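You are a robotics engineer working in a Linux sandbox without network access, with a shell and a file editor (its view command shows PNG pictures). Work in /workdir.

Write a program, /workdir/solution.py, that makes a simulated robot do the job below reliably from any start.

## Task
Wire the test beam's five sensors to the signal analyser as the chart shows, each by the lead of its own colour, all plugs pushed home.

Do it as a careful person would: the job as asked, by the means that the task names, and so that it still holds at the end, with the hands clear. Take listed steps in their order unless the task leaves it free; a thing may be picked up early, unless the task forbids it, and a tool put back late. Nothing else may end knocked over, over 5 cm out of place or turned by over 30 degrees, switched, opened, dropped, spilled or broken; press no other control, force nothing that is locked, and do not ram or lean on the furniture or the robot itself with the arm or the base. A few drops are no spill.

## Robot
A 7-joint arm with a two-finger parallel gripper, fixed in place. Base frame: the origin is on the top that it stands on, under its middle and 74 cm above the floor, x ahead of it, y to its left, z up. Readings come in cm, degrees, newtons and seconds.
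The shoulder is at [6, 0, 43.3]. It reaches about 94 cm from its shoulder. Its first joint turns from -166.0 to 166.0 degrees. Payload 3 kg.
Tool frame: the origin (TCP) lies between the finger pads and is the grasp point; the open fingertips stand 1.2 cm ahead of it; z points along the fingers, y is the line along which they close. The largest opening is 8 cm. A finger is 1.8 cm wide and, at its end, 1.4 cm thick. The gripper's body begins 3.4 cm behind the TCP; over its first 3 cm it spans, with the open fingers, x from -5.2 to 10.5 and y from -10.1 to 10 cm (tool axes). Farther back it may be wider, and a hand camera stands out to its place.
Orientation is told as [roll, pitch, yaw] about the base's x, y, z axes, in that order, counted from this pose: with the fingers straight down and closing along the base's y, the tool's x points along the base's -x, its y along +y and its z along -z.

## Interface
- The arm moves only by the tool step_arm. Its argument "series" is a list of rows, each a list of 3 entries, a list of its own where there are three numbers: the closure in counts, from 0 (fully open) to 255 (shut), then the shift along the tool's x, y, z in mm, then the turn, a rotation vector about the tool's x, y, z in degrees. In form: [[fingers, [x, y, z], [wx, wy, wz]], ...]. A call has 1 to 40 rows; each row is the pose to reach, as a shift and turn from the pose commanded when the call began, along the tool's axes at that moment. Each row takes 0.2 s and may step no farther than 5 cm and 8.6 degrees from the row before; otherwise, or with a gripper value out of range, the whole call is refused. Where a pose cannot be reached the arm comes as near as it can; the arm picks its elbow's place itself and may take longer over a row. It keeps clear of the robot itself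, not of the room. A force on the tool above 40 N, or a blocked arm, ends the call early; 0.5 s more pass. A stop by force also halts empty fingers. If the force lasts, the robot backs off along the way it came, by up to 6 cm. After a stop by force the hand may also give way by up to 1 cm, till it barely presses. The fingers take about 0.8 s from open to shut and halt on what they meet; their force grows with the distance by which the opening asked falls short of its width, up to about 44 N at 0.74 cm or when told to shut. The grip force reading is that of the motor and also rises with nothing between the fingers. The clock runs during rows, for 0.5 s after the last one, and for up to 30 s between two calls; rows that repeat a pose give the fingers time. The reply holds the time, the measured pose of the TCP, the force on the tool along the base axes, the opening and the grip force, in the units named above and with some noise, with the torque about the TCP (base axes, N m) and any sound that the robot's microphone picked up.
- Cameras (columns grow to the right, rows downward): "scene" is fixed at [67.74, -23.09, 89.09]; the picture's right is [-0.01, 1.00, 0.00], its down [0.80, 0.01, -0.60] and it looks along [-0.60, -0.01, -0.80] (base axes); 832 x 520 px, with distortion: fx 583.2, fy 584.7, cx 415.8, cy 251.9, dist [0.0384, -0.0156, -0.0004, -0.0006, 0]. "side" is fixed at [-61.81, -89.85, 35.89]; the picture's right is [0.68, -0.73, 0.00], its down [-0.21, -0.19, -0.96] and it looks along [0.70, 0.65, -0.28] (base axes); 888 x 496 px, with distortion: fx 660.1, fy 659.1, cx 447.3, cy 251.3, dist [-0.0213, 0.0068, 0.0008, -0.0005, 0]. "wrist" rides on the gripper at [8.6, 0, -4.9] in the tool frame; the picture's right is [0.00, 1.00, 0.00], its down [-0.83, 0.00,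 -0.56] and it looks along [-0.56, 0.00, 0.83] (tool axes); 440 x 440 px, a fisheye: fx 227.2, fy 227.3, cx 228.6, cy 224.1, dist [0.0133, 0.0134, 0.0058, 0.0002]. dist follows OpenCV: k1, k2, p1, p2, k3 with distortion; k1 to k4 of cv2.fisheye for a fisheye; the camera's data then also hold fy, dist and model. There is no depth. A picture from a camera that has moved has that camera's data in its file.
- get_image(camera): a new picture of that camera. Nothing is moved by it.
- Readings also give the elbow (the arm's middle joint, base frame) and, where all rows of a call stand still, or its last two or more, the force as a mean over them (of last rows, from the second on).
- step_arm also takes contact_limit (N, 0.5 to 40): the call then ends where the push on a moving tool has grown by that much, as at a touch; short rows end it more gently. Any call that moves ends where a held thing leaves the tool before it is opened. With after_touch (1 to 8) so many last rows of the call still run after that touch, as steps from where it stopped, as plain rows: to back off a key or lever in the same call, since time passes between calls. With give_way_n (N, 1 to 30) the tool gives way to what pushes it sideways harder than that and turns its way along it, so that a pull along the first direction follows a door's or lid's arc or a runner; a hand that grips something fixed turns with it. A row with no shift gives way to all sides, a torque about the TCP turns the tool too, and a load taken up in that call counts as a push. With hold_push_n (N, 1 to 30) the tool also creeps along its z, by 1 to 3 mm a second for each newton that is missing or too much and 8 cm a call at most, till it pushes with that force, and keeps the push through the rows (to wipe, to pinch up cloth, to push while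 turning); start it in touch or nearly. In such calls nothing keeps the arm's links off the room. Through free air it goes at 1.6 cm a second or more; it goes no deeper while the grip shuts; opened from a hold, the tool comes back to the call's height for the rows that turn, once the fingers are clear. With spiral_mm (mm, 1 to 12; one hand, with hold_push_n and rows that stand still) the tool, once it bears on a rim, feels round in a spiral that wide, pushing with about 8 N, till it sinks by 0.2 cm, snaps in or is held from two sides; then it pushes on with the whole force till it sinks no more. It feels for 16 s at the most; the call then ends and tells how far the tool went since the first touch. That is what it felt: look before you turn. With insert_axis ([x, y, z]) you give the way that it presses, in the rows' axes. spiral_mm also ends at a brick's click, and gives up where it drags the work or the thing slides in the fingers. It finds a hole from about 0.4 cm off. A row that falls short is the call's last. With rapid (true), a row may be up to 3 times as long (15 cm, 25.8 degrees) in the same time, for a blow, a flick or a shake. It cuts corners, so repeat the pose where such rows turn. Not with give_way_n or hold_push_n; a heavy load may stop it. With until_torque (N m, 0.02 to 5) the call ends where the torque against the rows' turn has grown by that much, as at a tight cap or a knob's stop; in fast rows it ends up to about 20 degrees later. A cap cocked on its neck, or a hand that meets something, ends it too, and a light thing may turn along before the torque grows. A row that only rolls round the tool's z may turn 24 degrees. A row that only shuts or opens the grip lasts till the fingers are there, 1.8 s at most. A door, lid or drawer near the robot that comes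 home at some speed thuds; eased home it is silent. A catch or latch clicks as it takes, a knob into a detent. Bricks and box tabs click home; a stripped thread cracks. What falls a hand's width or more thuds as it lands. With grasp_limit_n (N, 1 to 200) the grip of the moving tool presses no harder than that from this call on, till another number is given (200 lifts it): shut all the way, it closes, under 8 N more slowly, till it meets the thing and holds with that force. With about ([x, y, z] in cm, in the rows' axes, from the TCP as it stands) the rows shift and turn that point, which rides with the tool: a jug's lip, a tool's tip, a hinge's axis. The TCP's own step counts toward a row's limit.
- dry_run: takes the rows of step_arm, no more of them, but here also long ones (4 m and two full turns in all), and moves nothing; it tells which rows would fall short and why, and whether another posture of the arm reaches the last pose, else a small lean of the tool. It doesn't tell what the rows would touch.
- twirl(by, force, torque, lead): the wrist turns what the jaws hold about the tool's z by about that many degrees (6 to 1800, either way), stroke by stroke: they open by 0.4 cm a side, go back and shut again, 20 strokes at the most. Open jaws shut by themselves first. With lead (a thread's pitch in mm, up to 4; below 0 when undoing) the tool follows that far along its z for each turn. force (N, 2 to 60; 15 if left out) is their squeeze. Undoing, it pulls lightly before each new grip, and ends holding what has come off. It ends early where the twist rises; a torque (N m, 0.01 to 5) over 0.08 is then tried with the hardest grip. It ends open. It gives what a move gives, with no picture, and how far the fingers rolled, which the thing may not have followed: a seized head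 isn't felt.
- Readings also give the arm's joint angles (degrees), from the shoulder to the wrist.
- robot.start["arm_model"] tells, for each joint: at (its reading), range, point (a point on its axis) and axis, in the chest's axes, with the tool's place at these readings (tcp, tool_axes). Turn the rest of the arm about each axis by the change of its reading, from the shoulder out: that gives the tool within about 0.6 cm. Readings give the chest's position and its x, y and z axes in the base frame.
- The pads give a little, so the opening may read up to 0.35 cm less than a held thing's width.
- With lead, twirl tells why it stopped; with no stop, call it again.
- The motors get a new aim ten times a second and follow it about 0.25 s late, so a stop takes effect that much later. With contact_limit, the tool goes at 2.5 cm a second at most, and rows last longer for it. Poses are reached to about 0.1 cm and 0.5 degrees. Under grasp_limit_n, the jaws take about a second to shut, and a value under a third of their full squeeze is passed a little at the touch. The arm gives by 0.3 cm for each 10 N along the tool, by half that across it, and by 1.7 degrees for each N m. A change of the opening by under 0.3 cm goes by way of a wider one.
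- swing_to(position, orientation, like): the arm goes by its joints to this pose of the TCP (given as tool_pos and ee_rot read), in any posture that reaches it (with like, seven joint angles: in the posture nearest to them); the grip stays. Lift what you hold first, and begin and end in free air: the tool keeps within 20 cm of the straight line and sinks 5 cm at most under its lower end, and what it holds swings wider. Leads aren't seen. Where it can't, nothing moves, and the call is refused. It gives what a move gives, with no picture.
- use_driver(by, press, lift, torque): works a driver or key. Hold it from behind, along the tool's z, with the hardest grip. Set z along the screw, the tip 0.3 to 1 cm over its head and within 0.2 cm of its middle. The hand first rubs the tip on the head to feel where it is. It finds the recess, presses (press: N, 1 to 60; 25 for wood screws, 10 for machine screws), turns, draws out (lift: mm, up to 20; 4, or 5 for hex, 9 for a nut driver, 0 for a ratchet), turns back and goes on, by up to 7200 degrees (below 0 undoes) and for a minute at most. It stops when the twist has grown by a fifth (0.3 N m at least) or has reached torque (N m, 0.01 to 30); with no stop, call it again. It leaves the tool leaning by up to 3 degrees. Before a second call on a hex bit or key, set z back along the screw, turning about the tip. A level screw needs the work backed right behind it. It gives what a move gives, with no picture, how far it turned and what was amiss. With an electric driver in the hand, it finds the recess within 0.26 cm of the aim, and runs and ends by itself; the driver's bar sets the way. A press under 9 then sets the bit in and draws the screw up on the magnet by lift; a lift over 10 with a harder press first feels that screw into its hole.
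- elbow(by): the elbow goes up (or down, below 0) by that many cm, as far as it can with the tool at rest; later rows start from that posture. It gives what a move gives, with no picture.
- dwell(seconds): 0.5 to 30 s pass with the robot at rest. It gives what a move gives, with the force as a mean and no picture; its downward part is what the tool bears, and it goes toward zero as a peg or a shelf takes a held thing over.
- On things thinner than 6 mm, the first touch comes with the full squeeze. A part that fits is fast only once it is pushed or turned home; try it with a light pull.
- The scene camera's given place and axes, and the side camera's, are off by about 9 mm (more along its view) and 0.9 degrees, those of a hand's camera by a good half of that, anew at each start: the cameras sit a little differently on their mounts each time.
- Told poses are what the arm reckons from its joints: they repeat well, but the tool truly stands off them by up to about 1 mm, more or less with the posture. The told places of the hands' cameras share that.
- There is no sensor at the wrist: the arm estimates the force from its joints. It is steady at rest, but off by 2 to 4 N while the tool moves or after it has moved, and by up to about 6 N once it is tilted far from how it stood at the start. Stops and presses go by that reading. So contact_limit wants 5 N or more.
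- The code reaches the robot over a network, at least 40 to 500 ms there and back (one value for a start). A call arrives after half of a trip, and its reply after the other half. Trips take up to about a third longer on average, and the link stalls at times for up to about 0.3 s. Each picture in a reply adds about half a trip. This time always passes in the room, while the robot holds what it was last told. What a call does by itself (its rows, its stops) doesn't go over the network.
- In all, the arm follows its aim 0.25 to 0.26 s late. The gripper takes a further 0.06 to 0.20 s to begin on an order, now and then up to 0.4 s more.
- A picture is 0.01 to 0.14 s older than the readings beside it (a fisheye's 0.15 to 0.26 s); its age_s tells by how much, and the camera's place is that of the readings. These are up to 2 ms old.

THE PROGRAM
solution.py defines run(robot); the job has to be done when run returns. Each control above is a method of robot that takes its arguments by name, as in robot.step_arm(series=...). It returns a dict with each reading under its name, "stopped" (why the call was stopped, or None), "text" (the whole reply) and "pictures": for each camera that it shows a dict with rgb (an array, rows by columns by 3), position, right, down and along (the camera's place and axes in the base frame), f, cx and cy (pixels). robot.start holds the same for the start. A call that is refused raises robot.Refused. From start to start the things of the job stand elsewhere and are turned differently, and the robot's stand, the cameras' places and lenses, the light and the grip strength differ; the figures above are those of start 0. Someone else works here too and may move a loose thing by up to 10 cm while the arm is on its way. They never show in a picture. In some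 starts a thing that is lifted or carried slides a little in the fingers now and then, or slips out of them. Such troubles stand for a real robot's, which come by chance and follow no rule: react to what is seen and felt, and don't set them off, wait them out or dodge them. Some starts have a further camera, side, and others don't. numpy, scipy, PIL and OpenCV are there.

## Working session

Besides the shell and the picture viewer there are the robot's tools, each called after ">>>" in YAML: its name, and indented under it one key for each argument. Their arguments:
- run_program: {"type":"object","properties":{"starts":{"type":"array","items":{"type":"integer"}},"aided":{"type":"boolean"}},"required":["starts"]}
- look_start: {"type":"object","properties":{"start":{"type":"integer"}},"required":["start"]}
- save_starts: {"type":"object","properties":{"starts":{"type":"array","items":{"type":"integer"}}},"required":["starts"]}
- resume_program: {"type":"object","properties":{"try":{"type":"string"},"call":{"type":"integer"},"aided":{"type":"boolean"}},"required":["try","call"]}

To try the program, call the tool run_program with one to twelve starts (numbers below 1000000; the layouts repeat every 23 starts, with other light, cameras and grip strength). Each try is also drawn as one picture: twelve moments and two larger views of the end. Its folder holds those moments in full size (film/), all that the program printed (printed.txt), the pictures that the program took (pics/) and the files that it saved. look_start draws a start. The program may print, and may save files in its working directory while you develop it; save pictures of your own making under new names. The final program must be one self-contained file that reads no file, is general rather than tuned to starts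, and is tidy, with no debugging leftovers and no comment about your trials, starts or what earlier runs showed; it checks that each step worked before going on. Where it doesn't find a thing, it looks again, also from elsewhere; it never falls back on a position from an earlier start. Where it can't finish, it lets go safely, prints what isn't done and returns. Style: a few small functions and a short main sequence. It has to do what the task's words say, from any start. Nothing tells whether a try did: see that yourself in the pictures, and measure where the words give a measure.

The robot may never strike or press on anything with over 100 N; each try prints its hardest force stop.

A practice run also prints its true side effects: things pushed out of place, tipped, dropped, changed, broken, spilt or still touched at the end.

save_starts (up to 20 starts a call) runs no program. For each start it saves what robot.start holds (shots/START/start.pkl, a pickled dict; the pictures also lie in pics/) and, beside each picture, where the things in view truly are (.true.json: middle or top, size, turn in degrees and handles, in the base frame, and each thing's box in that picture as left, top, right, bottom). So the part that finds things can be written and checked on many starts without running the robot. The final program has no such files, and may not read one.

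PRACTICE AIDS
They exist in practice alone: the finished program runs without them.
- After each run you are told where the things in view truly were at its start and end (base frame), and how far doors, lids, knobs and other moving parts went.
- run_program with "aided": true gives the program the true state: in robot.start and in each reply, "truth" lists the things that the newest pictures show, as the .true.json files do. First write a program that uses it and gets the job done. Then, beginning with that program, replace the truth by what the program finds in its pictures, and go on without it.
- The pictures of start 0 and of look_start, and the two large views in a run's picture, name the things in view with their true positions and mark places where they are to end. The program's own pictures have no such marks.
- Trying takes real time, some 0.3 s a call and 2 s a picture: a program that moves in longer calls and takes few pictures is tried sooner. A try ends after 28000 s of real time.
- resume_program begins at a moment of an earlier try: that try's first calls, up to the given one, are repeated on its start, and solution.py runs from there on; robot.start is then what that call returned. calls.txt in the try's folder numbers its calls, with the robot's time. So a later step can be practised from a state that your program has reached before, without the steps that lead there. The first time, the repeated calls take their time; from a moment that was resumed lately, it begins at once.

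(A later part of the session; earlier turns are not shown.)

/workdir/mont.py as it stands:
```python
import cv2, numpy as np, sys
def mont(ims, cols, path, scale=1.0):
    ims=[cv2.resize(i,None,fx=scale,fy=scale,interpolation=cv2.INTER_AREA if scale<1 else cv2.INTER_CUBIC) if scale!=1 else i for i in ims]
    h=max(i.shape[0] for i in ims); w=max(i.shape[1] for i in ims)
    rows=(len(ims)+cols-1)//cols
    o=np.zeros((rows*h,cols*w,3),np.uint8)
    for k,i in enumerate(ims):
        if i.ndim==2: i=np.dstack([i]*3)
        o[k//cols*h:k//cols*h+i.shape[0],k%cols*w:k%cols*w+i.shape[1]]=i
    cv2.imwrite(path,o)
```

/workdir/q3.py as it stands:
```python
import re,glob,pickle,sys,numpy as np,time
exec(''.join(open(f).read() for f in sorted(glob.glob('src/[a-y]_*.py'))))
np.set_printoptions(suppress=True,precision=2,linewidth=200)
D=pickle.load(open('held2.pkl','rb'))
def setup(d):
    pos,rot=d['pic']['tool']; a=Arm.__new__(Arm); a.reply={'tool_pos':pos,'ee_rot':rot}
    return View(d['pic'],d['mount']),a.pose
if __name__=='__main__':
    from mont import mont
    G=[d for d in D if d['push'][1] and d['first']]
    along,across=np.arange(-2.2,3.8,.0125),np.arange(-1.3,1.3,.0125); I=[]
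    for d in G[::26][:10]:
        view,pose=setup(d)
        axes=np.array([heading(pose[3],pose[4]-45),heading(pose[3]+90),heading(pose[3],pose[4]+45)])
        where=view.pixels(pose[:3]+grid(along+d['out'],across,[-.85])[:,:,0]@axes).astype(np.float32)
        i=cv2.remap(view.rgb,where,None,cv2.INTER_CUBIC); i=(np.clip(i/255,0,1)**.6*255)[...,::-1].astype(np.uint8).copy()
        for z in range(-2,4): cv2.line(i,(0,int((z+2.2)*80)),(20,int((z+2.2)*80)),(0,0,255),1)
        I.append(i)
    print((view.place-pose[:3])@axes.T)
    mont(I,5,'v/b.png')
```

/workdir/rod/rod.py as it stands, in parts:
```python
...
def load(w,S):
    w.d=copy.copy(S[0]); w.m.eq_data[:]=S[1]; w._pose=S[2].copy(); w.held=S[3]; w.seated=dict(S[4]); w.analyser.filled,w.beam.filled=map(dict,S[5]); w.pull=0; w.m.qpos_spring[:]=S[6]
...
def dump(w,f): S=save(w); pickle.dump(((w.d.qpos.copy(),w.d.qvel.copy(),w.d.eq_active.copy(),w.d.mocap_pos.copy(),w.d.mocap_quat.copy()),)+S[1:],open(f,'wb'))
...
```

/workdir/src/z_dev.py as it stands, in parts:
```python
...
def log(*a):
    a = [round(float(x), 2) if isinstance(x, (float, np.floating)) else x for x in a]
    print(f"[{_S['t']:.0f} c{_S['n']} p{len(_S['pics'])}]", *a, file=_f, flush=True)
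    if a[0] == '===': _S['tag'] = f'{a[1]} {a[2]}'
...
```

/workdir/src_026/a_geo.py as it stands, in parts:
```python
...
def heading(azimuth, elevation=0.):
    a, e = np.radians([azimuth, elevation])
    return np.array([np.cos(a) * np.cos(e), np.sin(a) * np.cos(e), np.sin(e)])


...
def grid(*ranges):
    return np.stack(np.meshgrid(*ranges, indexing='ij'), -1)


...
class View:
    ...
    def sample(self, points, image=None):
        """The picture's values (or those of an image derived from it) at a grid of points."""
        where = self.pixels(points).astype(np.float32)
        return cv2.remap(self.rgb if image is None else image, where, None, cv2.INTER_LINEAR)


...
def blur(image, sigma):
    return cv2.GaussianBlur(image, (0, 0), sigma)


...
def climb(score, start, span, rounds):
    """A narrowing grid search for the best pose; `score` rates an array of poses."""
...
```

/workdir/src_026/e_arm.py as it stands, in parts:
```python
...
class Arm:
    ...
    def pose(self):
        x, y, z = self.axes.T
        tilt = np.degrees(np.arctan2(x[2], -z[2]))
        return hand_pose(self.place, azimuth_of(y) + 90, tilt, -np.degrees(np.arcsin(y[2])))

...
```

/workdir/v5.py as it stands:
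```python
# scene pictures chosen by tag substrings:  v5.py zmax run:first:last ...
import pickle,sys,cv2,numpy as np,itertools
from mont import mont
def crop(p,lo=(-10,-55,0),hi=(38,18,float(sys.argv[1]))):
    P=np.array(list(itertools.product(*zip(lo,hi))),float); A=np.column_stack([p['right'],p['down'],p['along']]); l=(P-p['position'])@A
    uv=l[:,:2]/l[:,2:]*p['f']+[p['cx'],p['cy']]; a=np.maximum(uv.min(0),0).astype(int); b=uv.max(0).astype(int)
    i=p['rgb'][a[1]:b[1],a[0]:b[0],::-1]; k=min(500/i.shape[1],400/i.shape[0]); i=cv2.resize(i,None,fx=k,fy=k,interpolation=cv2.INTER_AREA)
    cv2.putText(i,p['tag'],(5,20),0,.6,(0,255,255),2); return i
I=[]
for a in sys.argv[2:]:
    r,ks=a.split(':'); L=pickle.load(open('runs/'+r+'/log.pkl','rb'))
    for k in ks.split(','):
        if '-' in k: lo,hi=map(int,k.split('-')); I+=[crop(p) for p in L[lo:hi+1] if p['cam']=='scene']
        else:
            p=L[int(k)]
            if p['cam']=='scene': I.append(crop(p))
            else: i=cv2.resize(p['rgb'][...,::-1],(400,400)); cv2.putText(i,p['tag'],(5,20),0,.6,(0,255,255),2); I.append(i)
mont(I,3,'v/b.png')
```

View /workdir/v/b.png

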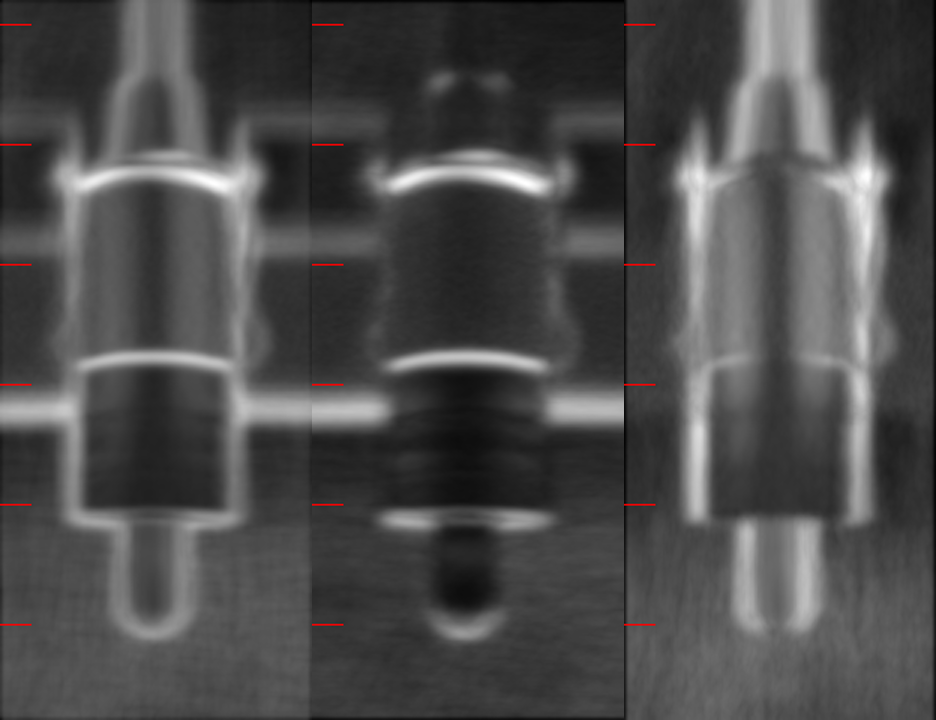

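```bash
cd /workdir; cat > q5.py <<'E'
exec(open('q3.py').read().split('if __name__')[0])
def held_edges():
    """(along, across, towards the camera) for points on the edges of a plug, with the normal"""
    arc=np.radians(np.linspace(-50,50,9)); side=np.radians([-60,-50,-40,-32,32,40,50,60]); cap=np.radians(np.linspace(-55,55,7))
    ring=lambda s,a,k=1: np.column_stack([s+0*a,.665*np.sin(a),k*.665*np.cos(a),1+0*a,0*a])
    line=lambda a,b,t: np.column_stack([np.linspace(a,b,8),np.full(8,t),np.zeros(8),np.zeros(8),np.ones(8)])
    return dict(rear=ring(-.565,arc),collar=ring(.875,arc),near=ring(2.115,arc),nearside=ring(2.115,side),farside=ring(2.125,side,-1),
      tip=np.column_stack([2.84+.24*np.cos(cap),.24*np.sin(cap),0*cap,np.cos(cap),np.sin(cap)]),
      bl=line(1.35,2.05,-.665),br=line(1.35,2.05,.665),pl=line(2.35,2.85,-.24),pr=line(2.35,2.85,.24))
E_=held_edges()
AL,AC=np.arange(-1.8,4.2,.025),np.arange(-1.2,1.21,.025)
def maps(view,pose,drop=-.85):
    axes=np.array([heading(pose[3],pose[4]-45),heading(pose[3]+90),heading(pose[3],pose[4]+45)])
    origin=pose[:3]+drop*axes[2]
    pic=np.log(view.sample(origin+grid(AL,AC,[0.])[:,:,0]@axes)+12)
    return np.gradient(blur(pic,1.2),axis=(0,1)),(view.place-origin)@axes.T
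def responses(G,cam,P):
    """P: shift, depth, tilt, side"""
    out={}
    th=np.radians(P[:,2:3]); c,s=np.cos(th),np.sin(th)
    for n,e in E_.items():
        a=e[:,0]+P[:,:1]; x=a*c-e[:,2]*s; z=P[:,1:2]+a*s+e[:,2]*c; y=e[:,1]+P[:,3:4]
        k=cam[2]/(cam[2]-z); u=cam[0]+(x-cam[0])*k; v=cam[1]+(y-cam[1])*k
        mu,mv=((v-AC[0])/.025).astype(np.float32),((u-AL[0])/.025).astype(np.float32)
        g=cv2.remap(G[0],mu,mv,cv2.INTER_LINEAR)*e[:,3:4]+cv2.remap(G[1],mu,mv,cv2.INTER_LINEAR)*e[:,4:5]
        out[n]=np.linalg.norm(g.mean(1),axis=1)**.5
    return out
W=dict(rear=2,collar=2,near=1,nearside=1,tip=1.5,bl=1,br=1,pl=.3,pr=.3)
def fit(view,pose,W=W,pr=(.3,.3,.0002)):
    G,cam=maps(view,pose)
    def score(P):
        R=responses(G,cam,P)
        far=np.where(P[:,2]>-2,R['farside'],R['nearside'])
        return sum(w*R[n] for n,w in W.items() if n!='nearside')+W['nearside']*(far+R['nearside'])/2-pr[0]*P[:,0]**2-pr[1]*P[:,1]**2-pr[2]*P[:,2]**2
    P=grid(np.arange(-.72,.61,.04),np.arange(-.5,.81,.1),np.arange(-24,25,4.),[-.07,-.02,.03]).reshape(-1,4)
    S=np.concatenate([score(p) for p in np.array_split(P,3)])
    return climb(score,P[S.argmax()],[.04,.12,4,.04],3)
if __name__=='__main__':
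    t=time.time(); R=[]
    for d in D:
        p,s=fit(*setup(d)); tip=p[1]+(3.08+p[0])*np.sin(np.radians(p[2]))-min(d['height'],1)*0; R.append(np.r_[p,s,tip])
    R=np.array(R); print((time.time()-t)/len(D))
    ok=np.array([d['push'][1] for d in D]); print(np.percentile(R[ok],[0,2,10,50,90,98,100],axis=0))
    for d,r in zip(D,R):
        if d['spiral'] or (not d['push'][1] and d['run']>'027') or abs(r[5])>.35: print(d['run'],d['k'],d['colour'][0],d['height'],d['push'][0],d['push'][1]*1,d['spiral'] and (d['spiral'][0],d['spiral'][1]*1),r)
E
python q5.py | sed 's/array//g' | cut -c1-170
```

```text
0.10573225306041205
[[ -0.33  -0.47 -13.    -0.14   3.39  -0.75]
 [ -0.26  -0.29  -9.    -0.14   3.85  -0.47]
 [ -0.2   -0.17  -5.    -0.11   4.31  -0.29]
 [ -0.09   0.03  -2.    -0.03   4.93  -0.08]
 [  0.04   0.2    2.9    0.04   5.67   0.2 ]
 [  0.11   0.38   7.58   0.08   6.07   0.73]
 [  0.24   0.67  14.5    0.1    6.62   1.36]]
026_start47 16 r -0.04 [ 0.14  0.02 -1.17] 1 None [ 0.06  0.24  3.   -0.08  4.91  0.4 ]
026_start47 24 y -0.03 [ 0.11  0.03 -1.32] 1 None [-0.    0.33  4.   -0.07  4.82  0.54]
026_start47 35 w -0.01 [ 0.06  0.01 -1.  ] 1 None [  0.03   0.18 -12.5   -0.06   4.33  -0.49]
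026_start47 47 b -0.03 [ 0.06 -0.08  0.1 ] 0 (([-0.02, -0.02, -0.84]), 1) [ 0.25 -0.05  4.5  -0.03  4.98  0.22]
026_start49 40 w -0.04 [ 0.1  -0.1  -1.35] 1 None [-0.13  0.07 -9.    0.02  4.11 -0.39]
026_start50 24 y -0.08 [ 0.03  0.1  -1.18] 1 None [ 0.    0.31  6.   -0.14  4.53  0.63]
026_start52 20 r -0.03 [ 0.06  0.06 -1.32] 1 None [-0.04  0.36  3.5  -0.07  5.58  0.55]
026_start54 15 g 0.27 [ 0.01  0.   -1.04] 1 None [ 0.06 -0.29 -2.   -0.05  5.58 -0.39]
026_start54 23 r 0.04 [-0.12 -0.02 -1.29] 1 None [-0.18  0.42  2.5   0.04  4.72  0.55]
026_start56 40 b -0.01 [ 0.02 -0.01 -1.11] 1 None [ 0.12  0.49  5.5  -0.07  4.68  0.8 ]
026_start57 11 g -0.02 [-0.01 -0.02 -1.2 ] 1 None [-0.03  0.2   5.    0.03  4.3   0.47]
026_start57 15 g 0.31 [ 0.06 -0.   -0.12] 0 (([-0.36,  0.04, -1.04]), 1) [ 0.03 -0.16  7.5  -0.01  4.78  0.25]
026_start57 42 w -0.0 [ 0.04 -0.04 -1.16] 1 None [-0.09 -0.07 -5.5   0.01  3.86 -0.36]
026_start59 36 w -0.04 [ 0.11  0.07 -1.16] 1 None [ -0.1    0.15 -13.    -0.07   4.39  -0.52]
026_start60 12 g 0.27 [ 0.05  0.02 -1.18] 1 None [-0.07 -0.23 -4.   -0.02  5.62 -0.43]
026_start60 20 r -0.04 [ 0.07  0.04 -1.29] 1 None [-0.07  0.2   3.   -0.06  5.11  0.36]
026_start61 26 y -0.0 [ 0.05 -0.07 -1.15] 1 None [0.   0.07 5.5  0.02 4.72 0.37]
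026_start62 23 r -0.06 [ 0.08 -0.   -1.46] 1 None [-0.28  0.2   3.5  -0.05  4.8   0.37]
026_start62 31 y -0.05 [ 0.08  0.03 -1.07] 1 None [-0.09 -0.11 -7.   -0.05  4.91 -0.47]
026_start68 24 y -0.0 [-0.1  -0.03 -0.37] 0 (([-0.13, -0.03, -1.16]), 1) [-0.08  0.31 -3.    0.03  5.61  0.16]
026_start68 38 w 0.44 [ 0.02 -0.05 -1.22] 1 None [ -0.19  -0.17 -11.5   -0.02   3.97  -0.75]
027_start101 12 g 0.07 [ 0.09 -0.02 -1.04] 1 None [-0.21 -0.29 -2.   -0.02  5.03 -0.38]
027_start103 8 g 0.15 [ 0.04 -0.   -0.17] 0 (([ 0.02,  0.08, -1.1 ]), 1) [ 0.07 -0.3   6.5  -0.13  4.26  0.06]
027_start103 20 r -0.0 [ 0.    0.11 -1.05] 1 None [-0.27 -0.26 -2.   -0.12  4.43 -0.36]
027_start103 43 b -0.02 [ 0.09  0.04 -0.23] 0 (([ 0.09,  0.05, -1.03]), 1) [-0.   -0.04  3.   -0.13  4.46  0.13]
027_start104 34 y 0.06 [-0.05  0.02 -1.07] 1 None [-0.08  0.34  4.    0.02  4.95  0.55]
027_start110 8 g 0.04 [-0.09  0.07 -0.2 ] 0 (([-0.06,  0.1 , -0.99]), 1) [ 0.09 -0.17  4.5  -0.09  5.09  0.08]
027_start111 20 r 0.21 [ 0.04 -0.05  0.  ] 0 (([ 0.77,  0.06, -0.88]), 0) [-0.31  0.11  2.5  -0.14  5.41  0.24]
027_start111 22 r 0.21 [-0.01 -0.    0.03] 0 (([ 0.82, -0.2 , -0.88]), 0) [-0.26  0.27  4.   -0.09  5.76  0.47]
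027_start111 24 r 0.21 [ 0.04 -0.02  0.05] 0 (([-0.43,  0.12, -0.91]), 1) [-0.27  0.3   3.   -0.09  5.88  0.45]
027_start111 44 b 0.01 [ 0.06 -0.06 -0.09] 0 (([-0.07,  0.08, -1.05]), 1) [-0.18 -0.02 -2.   -0.14  4.86 -0.12]
027_start111 48 b -0.0 [ 0.02  0.06 -0.76] 0 None [-0.09 -0.   -2.   -0.09  5.54 -0.1 ]
027_start112 32 w 0.04 [ 0.04  0.03 -1.09] 1 None [  0.01   0.03 -11.5   -0.08   4.12  -0.59]
027_start113 24 y 0.02 [ 0.08 -0.11 -0.08] 0 (([-0.14, -0.05, -1.  ]), 1) [ 0.08  0.57 13.5  -0.01  4.03  1.31]
027_start115 42 w -0.03 [ 0.12  0.03 -0.6 ] 0 None [-0.01  0.2  -7.5  -0.07  4.   -0.2 ]
027_start115 48 b -0.02 [ 0.05  0.02 -1.01] 1 None [ 0.11  0.08  8.   -0.05  4.81  0.52]
027_start117 12 g 0.07 [ 0.08  0.01 -0.02] 0 (([ 0.74,  0.05, -0.92]), 0) [ 0.17  0.45  2.   -0.13  5.64  0.57]
027_start117 14 g 0.07 [ 0.06  0.   -0.01] 0 (([ 0.04,  0.41, -0.84]), 0) [ 0.12  0.3   3.5  -0.14  6.48  0.5 ]
027_start117 16 g 0.07 [ 0.11 -0.02 -0.47] 0 None [ 0.13  0.1  25.5  -0.14  5.2   1.49]
027_start117 18 g 0.07 [ 0.04 -0.02 -0.54] 0 None [ 0.11  0.01 25.   -0.14  4.88  1.36]
027_start117 20 g 0.07 [ 0.04  0.03 -0.55] 0 None [ 0.18  0.1  26.   -0.14  5.11  1.53]
027_start117 22 g 0.07 [ 0.07 -0.02 -0.51] 0 None [ 0.15  0.16 26.   -0.12  5.11  1.58]
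027_start117 24 g 0.07 [ 0.07 -0.01 -0.48] 0 None [ 0.15  0.18 26.   -0.12  5.02  1.6 ]
027_start117 38 r -0.01 [ 0.    0.11 -1.08] 1 None [-0.1   0.21  4.5  -0.09  5.45  0.45]
027_start117 42 y 0.05 [ 0.09  0.1  -1.09] 1 None [ 0.02  0.44  8.5  -0.1   4.55  0.9 ]
027_start117 57 w 0.35 [ 0.07  0.09 -1.09] 1 None [-0.2  -0.32 -2.   -0.14  4.02 -0.42]
027_start117 61 b 0.09 [ 0.14  0.06 -1.03] 1 None [ 0.12  0.67 12.5  -0.08  5.28  1.36]
027_start122 8 g 0.01 [ 0.07  0.03 -0.99] 1 None [ 0.2   0.39  9.   -0.12  5.12  0.91]
027_start122 20 r 0.01 [ 0.06  0.05 -1.04] 1 None [-0.05  0.37 10.   -0.1   4.8   0.9 ]
027_start122 24 y 0.06 [-0.01  0.09 -0.93] 1 None [ 0.04  0.45 14.5  -0.11  4.69  1.23]
027_start122 28 y 0.03 [ 0.04 -0.06 -0.25] 0 (([-0.37, -0.37, -1.12]), 0) [-0.17 -0.28 -8.   -0.12  5.67 -0.68]
027_start122 30 y 0.03 [ 0.09 -0.02 -0.47] 0 None [ -0.18  -0.21 -18.    -0.14   5.98  -1.11]
027_start122 32 y 0.03 [ 0.07 -0.01 -0.53] 0 None [ -0.17  -0.13 -19.5   -0.12   5.91  -1.1 ]
027_start122 34 y 0.03 [ 0.12 -0.02 -0.51] 0 None [ -0.21  -0.19 -19.5   -0.11   6.06  -1.15]
027_start122 36 y 0.03 [-0.01 -0.01 -1.02] 0 None [ -0.2   -0.19 -20.    -0.12   6.    -1.17]
027_start122 38 y 0.03 [-0.01 -0.03 -1.33] 0 None [ -0.21  -0.23 -26.    -0.12   5.73  -1.49]
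027_start122 40 y 0.03 [ 0.05 -0.01 -1.26] 0 None [ -0.29  -0.29 -27.5   -0.12   5.49  -1.58]
027_start122 53 y 0.0 [ 0.09  0.06 -1.06] 1 None [ 0.04  0.31  7.5  -0.14  4.85  0.72]
027_start122 57 y -0.01 [ 0.12  0.03 -0.26] 0 (([-0.31, -0.33, -1.19]), 0) [-0.04 -0.2  -7.   -0.09  5.61 -0.57]
027_start122 59 y -0.01 [ 0.05 -0.03 -0.5 ] 0 None [ -0.14  -0.16 -20.    -0.12   6.04  -1.17]
027_start122 61 y -0.01 [ 0.03  0.06 -1.31] 0 None [ -0.    -0.05 -23.    -0.1    5.63  -1.25]
027_start122 63 y -0.01 [ 0.04 -0.01 -1.37] 0 None [ -0.16  -0.29 -27.    -0.11   5.33  -1.61]
027_start122 65 y -0.01 [ 0.09 -0.02 -1.43] 0 None [ -0.15  -0.19 -28.5   -0.13   5.49  -1.59]
027_start122 67 y -0.01 [-0.03 -0.01 -1.43] 0 None [ -0.12  -0.26 -23.5   -0.12   4.94  -1.44]
027_start122 69 y -0.01 [-0.06 -0.04 -1.83] 0 None [ -0.17  -0.45 -26.    -0.11   4.82  -1.73]
027_start122 78 y 0.04 [ 0.07  0.01 -0.68] 0 None [-0.15 -0.07 -4.5  -0.12  5.14 -0.3 ]
027_start122 80 y 0.04 [ 0.15 -0.02 -0.7 ] 0 None [-0.13 -0.14 -2.   -0.13  5.46 -0.24]
025_start51 32 w -0.02 [ 0.09 -0.04 -1.14] 1 None [0.01 0.34 4.   0.05 4.56 0.56]
025_start55 8 g -0.02 [-0.01 -0.05 -1.14] 1 None [-0.21 -0.28 -4.   -0.01  4.41 -0.47]
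025_start55 16 r -0.04 [ 0.03 -0.04 -1.18] 1 None [-0.23 -0.07 -8.   -0.01  4.75 -0.47]
025_start61 10 g 0.01 [ 0.08 -0.03 -1.11] 1 None [-0.16 -0.29 -1.5  -0.03  4.8  -0.36]
025_start61 14 g 0.31 [ 0.02 -0.02 -0.88] 1 None [ 0.12 -0.47  0.   -0.02  5.5  -0.47]
025_start63 35 w -0.03 [ 0.04 -0.08 -1.16] 1 None [-0.18 -0.17 -6.    0.01  3.54 -0.47]
025_start63 39 w -0.04 [ 0.02 -0.04 -1.06] 1 None [-0.04 -0.17 -3.5   0.03  3.5  -0.36]
```

```bash
cd /workdir; python - <<'E'
import pickle
for r,ks,c in (('027_start122',(26,27,28,30,55,56,57,59,77,78,80,82,83,84),'yellow'),('027_start111',(19,20,22),'red'),('027_start117',(11,12,16),'green')):
    L=pickle.load(open(f'runs/{r}/log.pkl','rb'))
    for k in ks:
        print(r,k,L[k]['cam'],L[k]['tool'],[{a:b for a,b in t.items() if a in('centre','tilt','top_z','yaw','turn','axis')} for t in L[k]['truth'] or [] if t['name']==c+' plug'])
print([t for t in L[12]['truth'] if 'plug' in t['name']][:2])
E
sed -n '/^30[3-9] /p;/^31[0-6] /p' runs/027_start122/moves.txt | cut -c1-200
```

```text
027_start122 26 wrist ([14.06, -40.98, 22.05], [0.2, 19.9, 0.1]) [{'centre': [23.4, -28.8, 6.6], 'yaw': 135.0, 'tilt': 3}, {'centre': [-12.2, -43.8, 0.6], 'yaw': -73.0, 'tilt': 80}]
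027_start122 27 wrist ([-9.0, -42.6, 7.12], [-0.2, 45.0, 19.8]) [{'centre': [23.4, -28.8, 6.6], 'yaw': 135.0, 'tilt': 2}, {'centre': [-12.9, -44.3, 0.4], 'yaw': -62.0, 'tilt': 70}]
027_start122 28 wrist ([21.78, 3.07, 17.46], [0.1, -44.9, 179.9]) [{'centre': [23.5, -28.8, 6.6], 'yaw': 135.0, 'tilt': 2}, {'centre': [20.7, 3.1, 16.7], 'yaw': 105.0, 'tilt': 7}]
027_start122 30 wrist ([22.9, 2.71, 11.81], [0.6, -46.9, 177.5]) [{'centre': [23.5, -28.8, 6.6], 'yaw': 135.0, 'tilt': 2}, {'centre': [21.7, 2.8, 11.2], 'yaw': 103.0, 'tilt': 20}]
027_start122 55 wrist ([13.99, -41.0, 21.98], [0.1, 19.9, 0.0]) [{'centre': [23.5, -28.9, 6.5], 'yaw': 136.0, 'tilt': 1}, {'centre': [4.9, -52.4, 0.7], 'yaw': -102.0, 'tilt': 90}]
027_start122 56 wrist ([8.94, -53.28, 7.1], [-0.1, 45.0, -10.3]) [{'centre': [23.5, -28.9, 6.5], 'yaw': 136.0, 'tilt': 1}, {'centre': [4.9, -52.3, 0.7], 'yaw': -103.0, 'tilt': 90}]
027_start122 57 wrist ([21.72, 3.09, 17.36], [0.0, -44.7, 179.9]) [{'centre': [23.5, -28.9, 6.5], 'yaw': 136.0, 'tilt': 1}, {'centre': [20.7, 3.1, 16.5], 'yaw': 165.0, 'tilt': 6}]
027_start122 59 wrist ([22.96, 2.8, 11.92], [-0.2, -46.6, 179.8]) [{'centre': [23.5, -28.9, 6.5], 'yaw': 136.0, 'tilt': 0}, {'centre': [21.7, 2.8, 11.2], 'yaw': 163.0, 'tilt': 22}]
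027_start122 77 wrist ([7.02, -46.35, 7.1], [-0.1, 45.0, 67.2]) [{'centre': [23.5, -28.9, 6.5], 'yaw': 136.0, 'tilt': 0}, {'centre': [6.3, -50.2, 0.7], 'yaw': -4.0, 'tilt': 90}]
027_start122 78 wrist ([21.74, 3.07, 17.52], [-0.6, -45.2, -179.7]) [{'centre': [23.6, -28.6, 6.6], 'yaw': 137.0, 'tilt': 7}, {'centre': [20.8, 3.1, 16.8], 'yaw': -11.0, 'tilt': 0}]
027_start122 80 wrist ([23.37, 3.13, 11.67], [0.1, -45.0, 179.8]) [{'centre': [23.6, -28.7, 6.6], 'yaw': 137.0, 'tilt': 6}, {'centre': [22.4, 3.2, 10.9], 'yaw': -12.0, 'tilt': 0}]
027_start122 82 wrist ([23.41, 3.11, 11.69], [-0.1, -44.9, 179.7]) [{'centre': [23.5, -28.7, 6.6], 'yaw': 137.0, 'tilt': 6}, {'centre': [22.5, 3.1, 10.9], 'yaw': -12.0, 'tilt': 1}]
027_start122 83 scene ([13.84, -40.9, 26.1], [0.0, -45.2, 120.8]) [{'centre': [23.5, -28.8, 6.6], 'yaw': 136.0, 'tilt': 3}, {'centre': [29.0, 1.7, 1.3], 'yaw': -37.0, 'tilt': 103}]
027_start122 84 wrist ([27.88, -30.9, 24.02], [-0.3, 34.6, -0.3]) [{'centre': [23.5, -28.8, 6.6], 'yaw': 136.0, 'tilt': 3}, {'centre': [29.0, 1.7, 1.3], 'yaw': -37.0, 'tilt': 103}]
027_start111 19 wrist ([1.79, -45.89, 7.13], [0.2, 44.9, 58.5]) [{'centre': [22.5, -19.2, 6.5], 'yaw': 153.0, 'tilt': 0}, {'centre': [-0.1, -49.1, 1.4], 'yaw': -43.0, 'tilt': 98}]
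027_start111 20 wrist ([22.13, 12.92, 17.23], [0.1, -45.1, 179.8]) [{'centre': [22.6, -19.2, 6.5], 'yaw': 153.0, 'tilt': 0}, {'centre': [21.5, 12.9, 16.6], 'yaw': 147.0, 'tilt': 5}]
027_start111 22 wrist ([24.32, 12.92, 11.41], [0.1, -45.9, -179.9]) [{'centre': [22.5, -19.2, 6.5], 'yaw': 153.0, 'tilt': 0}, {'centre': [23.7, 12.9, 10.8], 'yaw': 147.0, 'tilt': 4}]
027_start117 11 wrist ([4.78, -45.79, 7.07], [-0.3, 45.0, 59.6]) [{'centre': [22.3, -15.6, 6.6], 'yaw': 166.0, 'tilt': 3}, {'centre': [3.5, -49.0, 1.2], 'yaw': -31.0, 'tilt': 92}]
027_start117 12 wrist ([21.92, 3.33, 17.29], [0.3, -45.1, 179.8]) [{'centre': [22.3, -15.6, 6.6], 'yaw': 166.0, 'tilt': 3}, {'centre': [21.5, 3.3, 16.3], 'yaw': 166.0, 'tilt': 6}]
027_start117 16 wrist ([23.48, 3.74, 11.82], [0.2, -45.2, 179.8]) [{'centre': [22.3, -15.6, 6.6], 'yaw': 166.0, 'tilt': 2}, {'centre': [23.2, 3.7, 10.9], 'yaw': 164.0, 'tilt': 26}]
[{'name': 'red plug', 'centre': [-8.9, -19.2, 0.7], 'size': [1.4, 1.4, 4.6], 'yaw': 180.0, 'tilt': 90, 'foot_top_z': [0.0, 1.4]}, {'name': 'red plug', 'centre': [-4.9, -19.2, 0.7], 'size': [1.4, 1.4, 4.6], 'yaw': 0.0, 'tilt': 90, 'foot_top_z': [0.0, 1.4]}]
303 step_arm  723.6 [5.52, -52.39, 3.42] [0.1, 45.1, -13.0] [-0.8, 1.3, 0.8] 2.1 [-99, 55, 21, 105, -67, 68, -18]  
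304 step_arm {'contact_limit': 7} 727.8 [5.49, -52.49, 1.58] [0.1, 45.1, -12.5] [-0.2, 1.0, 1.2] 2.1 [-99, 58, 20, 103, -69, 68, -17]  
305 step_arm  729.5 [5.49, -52.49, 1.58] [0.1, 45.1, -12.5] [0.1, 0.6, 1.3] 1.28 [-99, 58, 20, 103, -69, 68, -17]  
306 step_arm  730.9 [8.92, -53.18, 7.06] [-0.2, 45.0, -13.0] [-0.3, 3.0, 1.1] 1.28 [-98, 52, 24, 105, -64, 72, -19]  
307 step_arm  736.6 [30.37, -46.95, 18.11] [23.3, 18.4, 72.7] [-0.4, 1.5, -0.1] 1.26 [-97, 35, 44, 121, -63, 62, -81]  
308 elbow {'by': 15} 738.3 [30.4, -46.95, 18.16] [23.3, 18.5, 72.7] [-1.6, 1.8, -0.4] 1.26 [-61, 26, 5, 123, -43, 48, -91]  
309 step_arm  745.0 [21.72, 3.09, 17.36] [0.0, -44.7, 179.9] [-1.1, 0.2, 1.2] 1.26 [-48, 3, 53, 168, 2, 55, -176]  
310 dwell {'seconds': 0.5} 746.1 [21.72, 3.09, 17.36] [0.0, -44.7, 179.9] [-1.1, 0.4, 1.0] 1.26 [-48, 3, 53, 168, 2, 55, -176]  
312 step_arm  748.6 [23.23, 3.08, 11.94] [0.1, -45.1, 179.8] [-1.8, 0.9, 0.3] 1.26 [-42, 23, 38, 162, -19, 48, -161]  
313 step_arm {'contact_limit': 9} 750.7 [23.28, 3.18, 10.11] [0.1, -45.1, 179.8] [-0.8, 1.1, -0.9] 1.26 [-39, 28, 34, 160, -23, 46, -158]  
314 step_arm {'contact_limit': 17} 754.2 [23.41, 3.16, 8.68] [-0.3, -45.4, -180.0] [2.2, 0.8, 3.1] 1.26 [-37, 32, 31, 158, -26, 44, -156] stopped in row 14: the force on the tool changed by as much as
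315 step_arm {'contact_limit': 15} 755.5 [23.26, 3.2, 8.83] [-0.7, -45.0, -179.6] [0.4, 0.6, 1.3] 1.26 [-37, 31, 32, 159, -25, 44, -157]  
316 step_arm {'hold_push_n': 16, 'spiral_mm': 5, 'insert_axis': [0.7071067811865477, 0.00863872413636499, 0.7070540095673709]} 768.9 [22.98, 2.8, 7.75] [-0.1, -46.7, 179.8] [-0.1, 0.6, 5.0] 1.26 [-36,
```

```bash
cd /workdir; sed -i 's/\[-.07,-.02,.03\]/[-.14,-.07,0,.07]/' q5.py; cat > q6.py <<'E'
exec(open('q5.py').read().split("if __name__=='__main__':\n    t=")[0])
P=grid(np.arange(-.6,.51,.03),np.arange(-.56,.81,.08),np.arange(-15,15.1,2.5),[-.14,-.07,0,.07]).reshape(-1,4)
G=[d for d in D if d['push'][1] or (d['spiral'] and d['spiral'][1])][::1]
from multiprocessing import Pool
def f(d):
    g,cam=maps(*setup(d)); R=[responses(g,cam,p) for p in np.array_split(P,3)]
    return np.array([np.concatenate([r[n] for r in R]) for n in E_],np.float16)
with Pool(4) as p: X=np.array(p.map(f,G))
y=np.array([0 if d['push'][1] else -d['spiral'][0][0] for d in G])
pickle.dump((P,X,y,[(d['run'],d['k'],d['colour'],d['beam']) for d in G],list(E_)),open('resp.pkl','wb')); print(X.shape)
E
nproc; free -g | head -2; python q6.py; cat > q7.py <<'E'
import pickle,numpy as np
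np.set_printoptions(suppress=True,precision=2,linewidth=200)
P,X,y,names,E=pickle.load(open('resp.pkl','rb')); print(E)
tip=P[:,1]+(3.08+P[:,0])*np.sin(np.radians(P[:,2])); X=X.astype(np.float32); beam=np.array([n[3] for n in names])
def ev(w,pr,pw=1,T=0):
    S=np.einsum('nep,e->np',X**pw if pw!=1 else X,np.array(w,np.float32))-(pr[0]*P[:,0]**2+pr[1]*P[:,1]**2+pr[2]*P[:,2]**2).astype(np.float32)
    if T: q=np.exp((S-S.max(1,keepdims=True))/T); e=q@tip/q.sum(1)
    else: e=tip[S.argmax(1)]
    return e-y
for w in ([2,2,1,.5,.5,1.5,1,1,.3,.3],[2,2,2,1,0,1.5,1,1,0,0],[2,2,1,1,0,1,2,2,.5,.5],[2,2,1,1,0,1,.3,.3,0,0],[2,2,0,1,1,2,1,1,1,1],[0,2,1,1,0,1,1,1,.5,.5],[2,2,3,1,0,2,1,1,.5,.5],[3,3,2,2,0,1,1,1,.5,.5]):
  for T in (0,.08):
    e=ev(w,(.3,.3,.0002),T=T); print(w,T,np.percentile(e,[0,2,10,50,90,98,100]),np.percentile(e[beam],[0,2,10,50,90,98,100]))
e=ev([2,2,1,.5,.5,1.5,1,1,.3,.3],(.3,.3,.0002)); k=np.argsort(-abs(e))[:12]; print([(names[i][0],names[i][1],round(e[i],2)) for i in k])
E
python q7.py
```

```text
2
               total        used        free      shared  buff/cache   available
Mem:               3           0           2           0           1           3
(302, 10, 34632)
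['rear', 'collar', 'near', 'nearside', 'farside', 'tip', 'bl', 'br', 'pl', 'pr']
[2, 2, 1, 0.5, 0.5, 1.5, 1, 1, 0.3, 0.3] 0 [-0.53 -0.41 -0.29 -0.06  0.22  0.52  1.1 ] [-0.53 -0.41 -0.29 -0.11  0.14  0.38  0.5 ]
[2, 2, 1, 0.5, 0.5, 1.5, 1, 1, 0.3, 0.3] 0.08 [-0.46 -0.35 -0.24 -0.04  0.18  0.45  1.07] [-0.46 -0.37 -0.25 -0.09  0.11  0.37  0.5 ]
[2, 2, 2, 1, 0, 1.5, 1, 1, 0, 0] 0 [-0.59 -0.47 -0.29 -0.05  0.37  0.84  1.41] [-0.49 -0.45 -0.29 -0.08  0.21  0.43  0.81]
[2, 2, 2, 1, 0, 1.5, 1, 1, 0, 0] 0.08 [-0.55 -0.38 -0.27 -0.05  0.28  0.72  1.21] [-0.45 -0.43 -0.27 -0.08  0.14  0.38  0.55]
[2, 2, 1, 1, 0, 1, 2, 2, 0.5, 0.5] 0 [-0.53 -0.45 -0.29 -0.05  0.32  0.68  1.33] [-0.53 -0.39 -0.29 -0.05  0.26  0.66  0.8 ]
[2, 2, 1, 1, 0, 1, 2, 2, 0.5, 0.5] 0.08 [-0.46 -0.33 -0.24 -0.04  0.27  0.55  1.26] [-0.45 -0.32 -0.27 -0.05  0.22  0.48  0.65]
[2, 2, 1, 1, 0, 1, 0.3, 0.3, 0, 0] 0 [-0.61 -0.38 -0.29 -0.05  0.38  0.83  1.44] [-0.49 -0.39 -0.29 -0.08  0.23  0.49  0.81]
[2, 2, 1, 1, 0, 1, 0.3, 0.3, 0, 0] 0.08 [-0.43 -0.31 -0.21 -0.01  0.3   0.6   0.99] [-0.43 -0.4  -0.23 -0.05  0.19  0.4   0.55]
[2, 2, 0, 1, 1, 2, 1, 1, 1, 1] 0 [-0.48 -0.38 -0.28 -0.08  0.19  0.68  1.1 ] [-0.48 -0.38 -0.29 -0.12  0.13  0.39  0.58]
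[2, 2, 0, 1, 1, 2, 1, 1, 1, 1] 0.08 [-0.47 -0.34 -0.24 -0.05  0.18  0.5   0.94] [-0.47 -0.37 -0.26 -0.09  0.11  0.3   0.57]
[0, 2, 1, 1, 0, 1, 1, 1, 0.5, 0.5] 0 [-0.63 -0.37 -0.22  0.    0.32  0.61  1.37] [-0.53 -0.37 -0.25 -0.03  0.3   0.54  0.77]
[0, 2, 1, 1, 0, 1, 1, 1, 0.5, 0.5] 0.08 [-0.41 -0.29 -0.19 -0.01  0.26  0.45  0.92] [-0.37 -0.3  -0.23 -0.02  0.2   0.41  0.61]
[2, 2, 3, 1, 0, 2, 1, 1, 0.5, 0.5] 0 [-0.66 -0.48 -0.29 -0.06  0.38  1.11  1.41] [-0.53 -0.45 -0.29 -0.1   0.16  0.51  0.81]
[2, 2, 3, 1, 0, 2, 1, 1, 0.5, 0.5] 0.08 [-0.52 -0.39 -0.27 -0.06  0.33  0.64  1.23] [-0.49 -0.39 -0.28 -0.09  0.15  0.42  0.54]
[3, 3, 2, 2, 0, 1, 1, 1, 0.5, 0.5] 0 [-0.49 -0.34 -0.24  0.    0.4   0.82  1.41] [-0.49 -0.42 -0.28 -0.08  0.25  0.45  0.81]
[3, 3, 2, 2, 0, 1, 1, 1, 0.5, 0.5] 0.08 [-0.46 -0.3  -0.21 -0.    0.34  0.67  1.34] [-0.46 -0.33 -0.24 -0.04  0.18  0.43  0.61]
[('027_start113', 24, np.float64(1.1)), ('027_start122', 8, np.float64(0.83)), ('026_start56', 40, np.float64(0.76)), ('027_start122', 53, np.float64(0.73)), ('026_start47', 24, np.float64(0.59)), ('027_start113', 35, np.float64(0.54)), ('026_start59', 36, np.float64(-0.53)), ('027_start115', 48, np.float64(0.52)), ('026_start57', 11, np.float64(0.51)), ('027_start117', 38, np.float64(0.5)), ('025_start61', 14, np.float64(-0.48)), ('026_start47', 35, np.float64(-0.46))]
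```

```bash
cd /workdir; cat > q8.py <<'E'
import pickle,numpy as np,glob
exec(open('q3.py').read().split('if __name__')[0])
exec(open('q7.py').read().split('for w in')[0])
cache={}; T=[]
dd={(d['run'],d['k']):d for d in D}
for run,k,c,b in names:
    if run not in cache: cache={run:pickle.load(open(f'runs/{run}/log.pkl','rb'))}
    t=[t for t in cache[run][k]['truth'] or [] if t['name']==c+' plug' and t['centre'][2]>9]
    view,pose=setup(dd[run,k]); axes=np.array([heading(pose[3],pose[4]-45),heading(pose[3]+90),heading(pose[3],pose[4]+45)])
    T.append(np.r_[axes@(t[0]['centre']-pose[:3])-[.86,0,-.85],t[0]['tilt']] if t else [np.nan]*4)
T=np.array(T); pickle.dump(T,open('tru.pkl','wb'))
print(np.isnan(T[:,0]).sum(), np.nanpercentile(T,[0,2,10,50,90,98,100],axis=0))
S=np.einsum('nep,e->np',X,np.array([2,2,1,.5,.5,1.5,1,1,.3,.3],np.float32))-(.3*P[:,0]**2+.3*P[:,1]**2+.0002*P[:,2]**2)
B=P[S.argmax(1)]; mid=B[:,1]+.86*np.sin(np.radians(B[:,2]))
print('centre err',np.nanpercentile(mid-T[:,2],[0,2,10,50,90,98,100]))
print('shift err',np.nanpercentile(B[:,0]-T[:,0],[0,2,10,50,90,98,100]))
for i in np.argsort(-np.nan_to_num(T[:,3]))[:14]: print(names[i][:3],T[i],B[i],y[i])
E
python q8.py
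```

```text
['rear', 'collar', 'near', 'nearside', 'farside', 'tip', 'bl', 'br', 'pl', 'pr']
0 [[-0.36 -0.1  -0.49  0.  ]
 [-0.27 -0.08 -0.3   0.  ]
 [-0.21 -0.06 -0.15  0.  ]
 [-0.1  -0.01 -0.03  1.  ]
 [ 0.04  0.05  0.07  2.  ]
 [ 0.11  0.08  0.11  5.  ]
 [ 0.25  0.1   0.34  9.  ]]
centre err [-0.3  -0.23 -0.14  0.03  0.23  0.45  0.77]
shift err [-0.14 -0.1  -0.07  0.01  0.08  0.14  0.29]
('027_start113', 24, 'yellow') [-0.23  0.06 -0.02  9.  ] [ 0.06  0.56 12.5   0.  ] 0.14
('026_start57', 15, 'green') [-0.03  0.03  0.11  8.  ] [ 0.03 -0.16  7.5   0.  ] 0.36
('025_start51', 36, 'white') [ 0.01 -0.04 -0.03  7.  ] [-0.03  0.    2.5   0.  ] 0.0
('026_start49', 8, 'green') [-0.13 -0.08 -0.11  7.  ] [-0.12 -0.16  5.    0.  ] 0.0
('027_start110', 39, 'white') [-0.04 -0.03 -0.06  6.  ] [-0.03  0.08  0.   -0.07] 0.0
('027_start117', 8, 'green') [ 0.06  0.03 -0.06  5.  ] [ 0.12  0.08  5.   -0.14] 0.0
('027_start122', 24, 'yellow') [-0.23  0.09  0.03  5.  ] [-0.18  0.08  2.5  -0.14] 0.0
('025_start49', 8, 'green') [ 0.01 -0.06 -0.07  5.  ] [-0.06 -0.08  2.5   0.  ] 0.0
('026_start47', 47, 'blue') [ 0.25 -0.05  0.08  5.  ] [ 0.24 -0.08  5.   -0.07] 0.02
('027_start110', 8, 'green') [ 0.04  0.   -0.01  5.  ] [ 0.09 -0.16  5.   -0.07] 0.06
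('027_start117', 34, 'red') [ 0.04  0.03 -0.17  5.  ] [ 0.03 -0.16  2.5  -0.14] 0.0
('026_start59', 20, 'red') [0.13 0.01 0.22 4.  ] [ 0.03  0.    0.   -0.07] 0.0
('026_start50', 16, 'red') [ 0.06 -0.08 -0.03  4.  ] [ 0.03 -0.24  0.   -0.14] 0.0
('026_start50', 12, 'green') [-0.13 -0.01 -0.08  4.  ] [-0.12 -0.16  2.5  -0.14] 0.0
```

```bash
cd /workdir; python v5.py 12 027_start122:25,26,43,44,46,47,49,50,72,73,75,76; grep -E "lay_down|spot" runs/027_start122/log.txt | cut -c1-100; sed -n '/^21[2-7] /p;/^23[4-9] /p' runs/027_start122/moves.txt | cut -c1-150
```

```text
[59 c30 p8] spot [  0.44 -46.76 225.  ]
[176 c75 p16] spot [  2.79 -51.15 230.  ]
[293 c121 p24] spot [  2.18 -50.12 225.  ]
[664 c279 p53] spot [  4.11 -51.88 230.  ]
[1122 c483 p95] spot [  2.35 -52.5  225.  ]
212 step_arm  509.6 [12.19, -50.87, 16.01] [16.8, 24.0, 66.9] [0.2, -0.2, -0.4] 1.26 [-83, 24, 3, 132, -68, 30, -82]  
213 step_arm  513.0 [2.84, -49.51, 4.57] [-0.6, 44.9, 44.6] [-0.5, -0.6, 0.6] 1.26 [-83, 42, -4, 128, -124, 36, -10]  
214 step_arm {'contact_limit': 7} 515.6 [2.79, -49.54, 3.16] [-0.4, 45.0, 44.7] [0.0, 0.8, -0.9] 1.26 [-84, 44, -3, 126, -124, 37, -9] stopped in row 
215 step_arm  517.0 [2.79, -49.54, 3.16] [-0.4, 45.0, 44.7] [-0.3, 0.5, -1.5] 2.46 [-84, 44, -3, 126, -124, 37, -9]  
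216 step_arm  518.5 [5.32, -46.97, 7.08] [0.4, 44.9, 45.3] [-0.8, -0.4, -0.8] 2.46 [-81, 36, -3, 134, -119, 38, -12]  
217 step_arm  520.4 [5.24, -46.99, 18.0] [0.4, 44.9, 45.2] [-1.0, -0.1, -1.9] 2.46 [-79, 16, -6, 143, -108, 33, -27]  
234 step_arm  554.4 [3.86, -48.44, 17.99] [0.5, 0.1, -84.3] [-1.1, 1.4, -0.8] 1.28 [-120, 20, 25, 139, -19, 24, 5]  
235 step_arm  558.7 [-2.18, -50.35, 4.39] [-0.1, -0.3, -139.7] [0.3, 1.0, 0.4] 1.28 [-107, 42, 5, 127, -19, 11, 55]  
236 step_arm {'contact_limit': 7} 562.9 [-2.16, -50.37, 1.4] [-0.1, 0.2, -140.2] [-0.7, 0.8, 0.3] 1.28 [-106, 47, 4, 124, -19, 9, 55]  
237 step_arm  564.4 [-2.16, -50.37, 1.39] [-0.1, 0.2, -140.2] [-1.6, 1.6, 1.0] 2.5 [-106, 47, 4, 124, -19, 9, 55]  
238 step_arm  565.9 [-2.15, -50.31, 6.91] [0.3, -0.2, -140.2] [0.5, 0.4, 1.1] 2.5 [-108, 38, 6, 130, -17, 13, 54]  
239 step_arm  567.7 [-2.14, -50.36, 18.02] [0.3, -0.2, -140.2] [-1.6, 2.0, -0.6] 2.5 [-114, 21, 14, 135, -11, 25, 49]  
```

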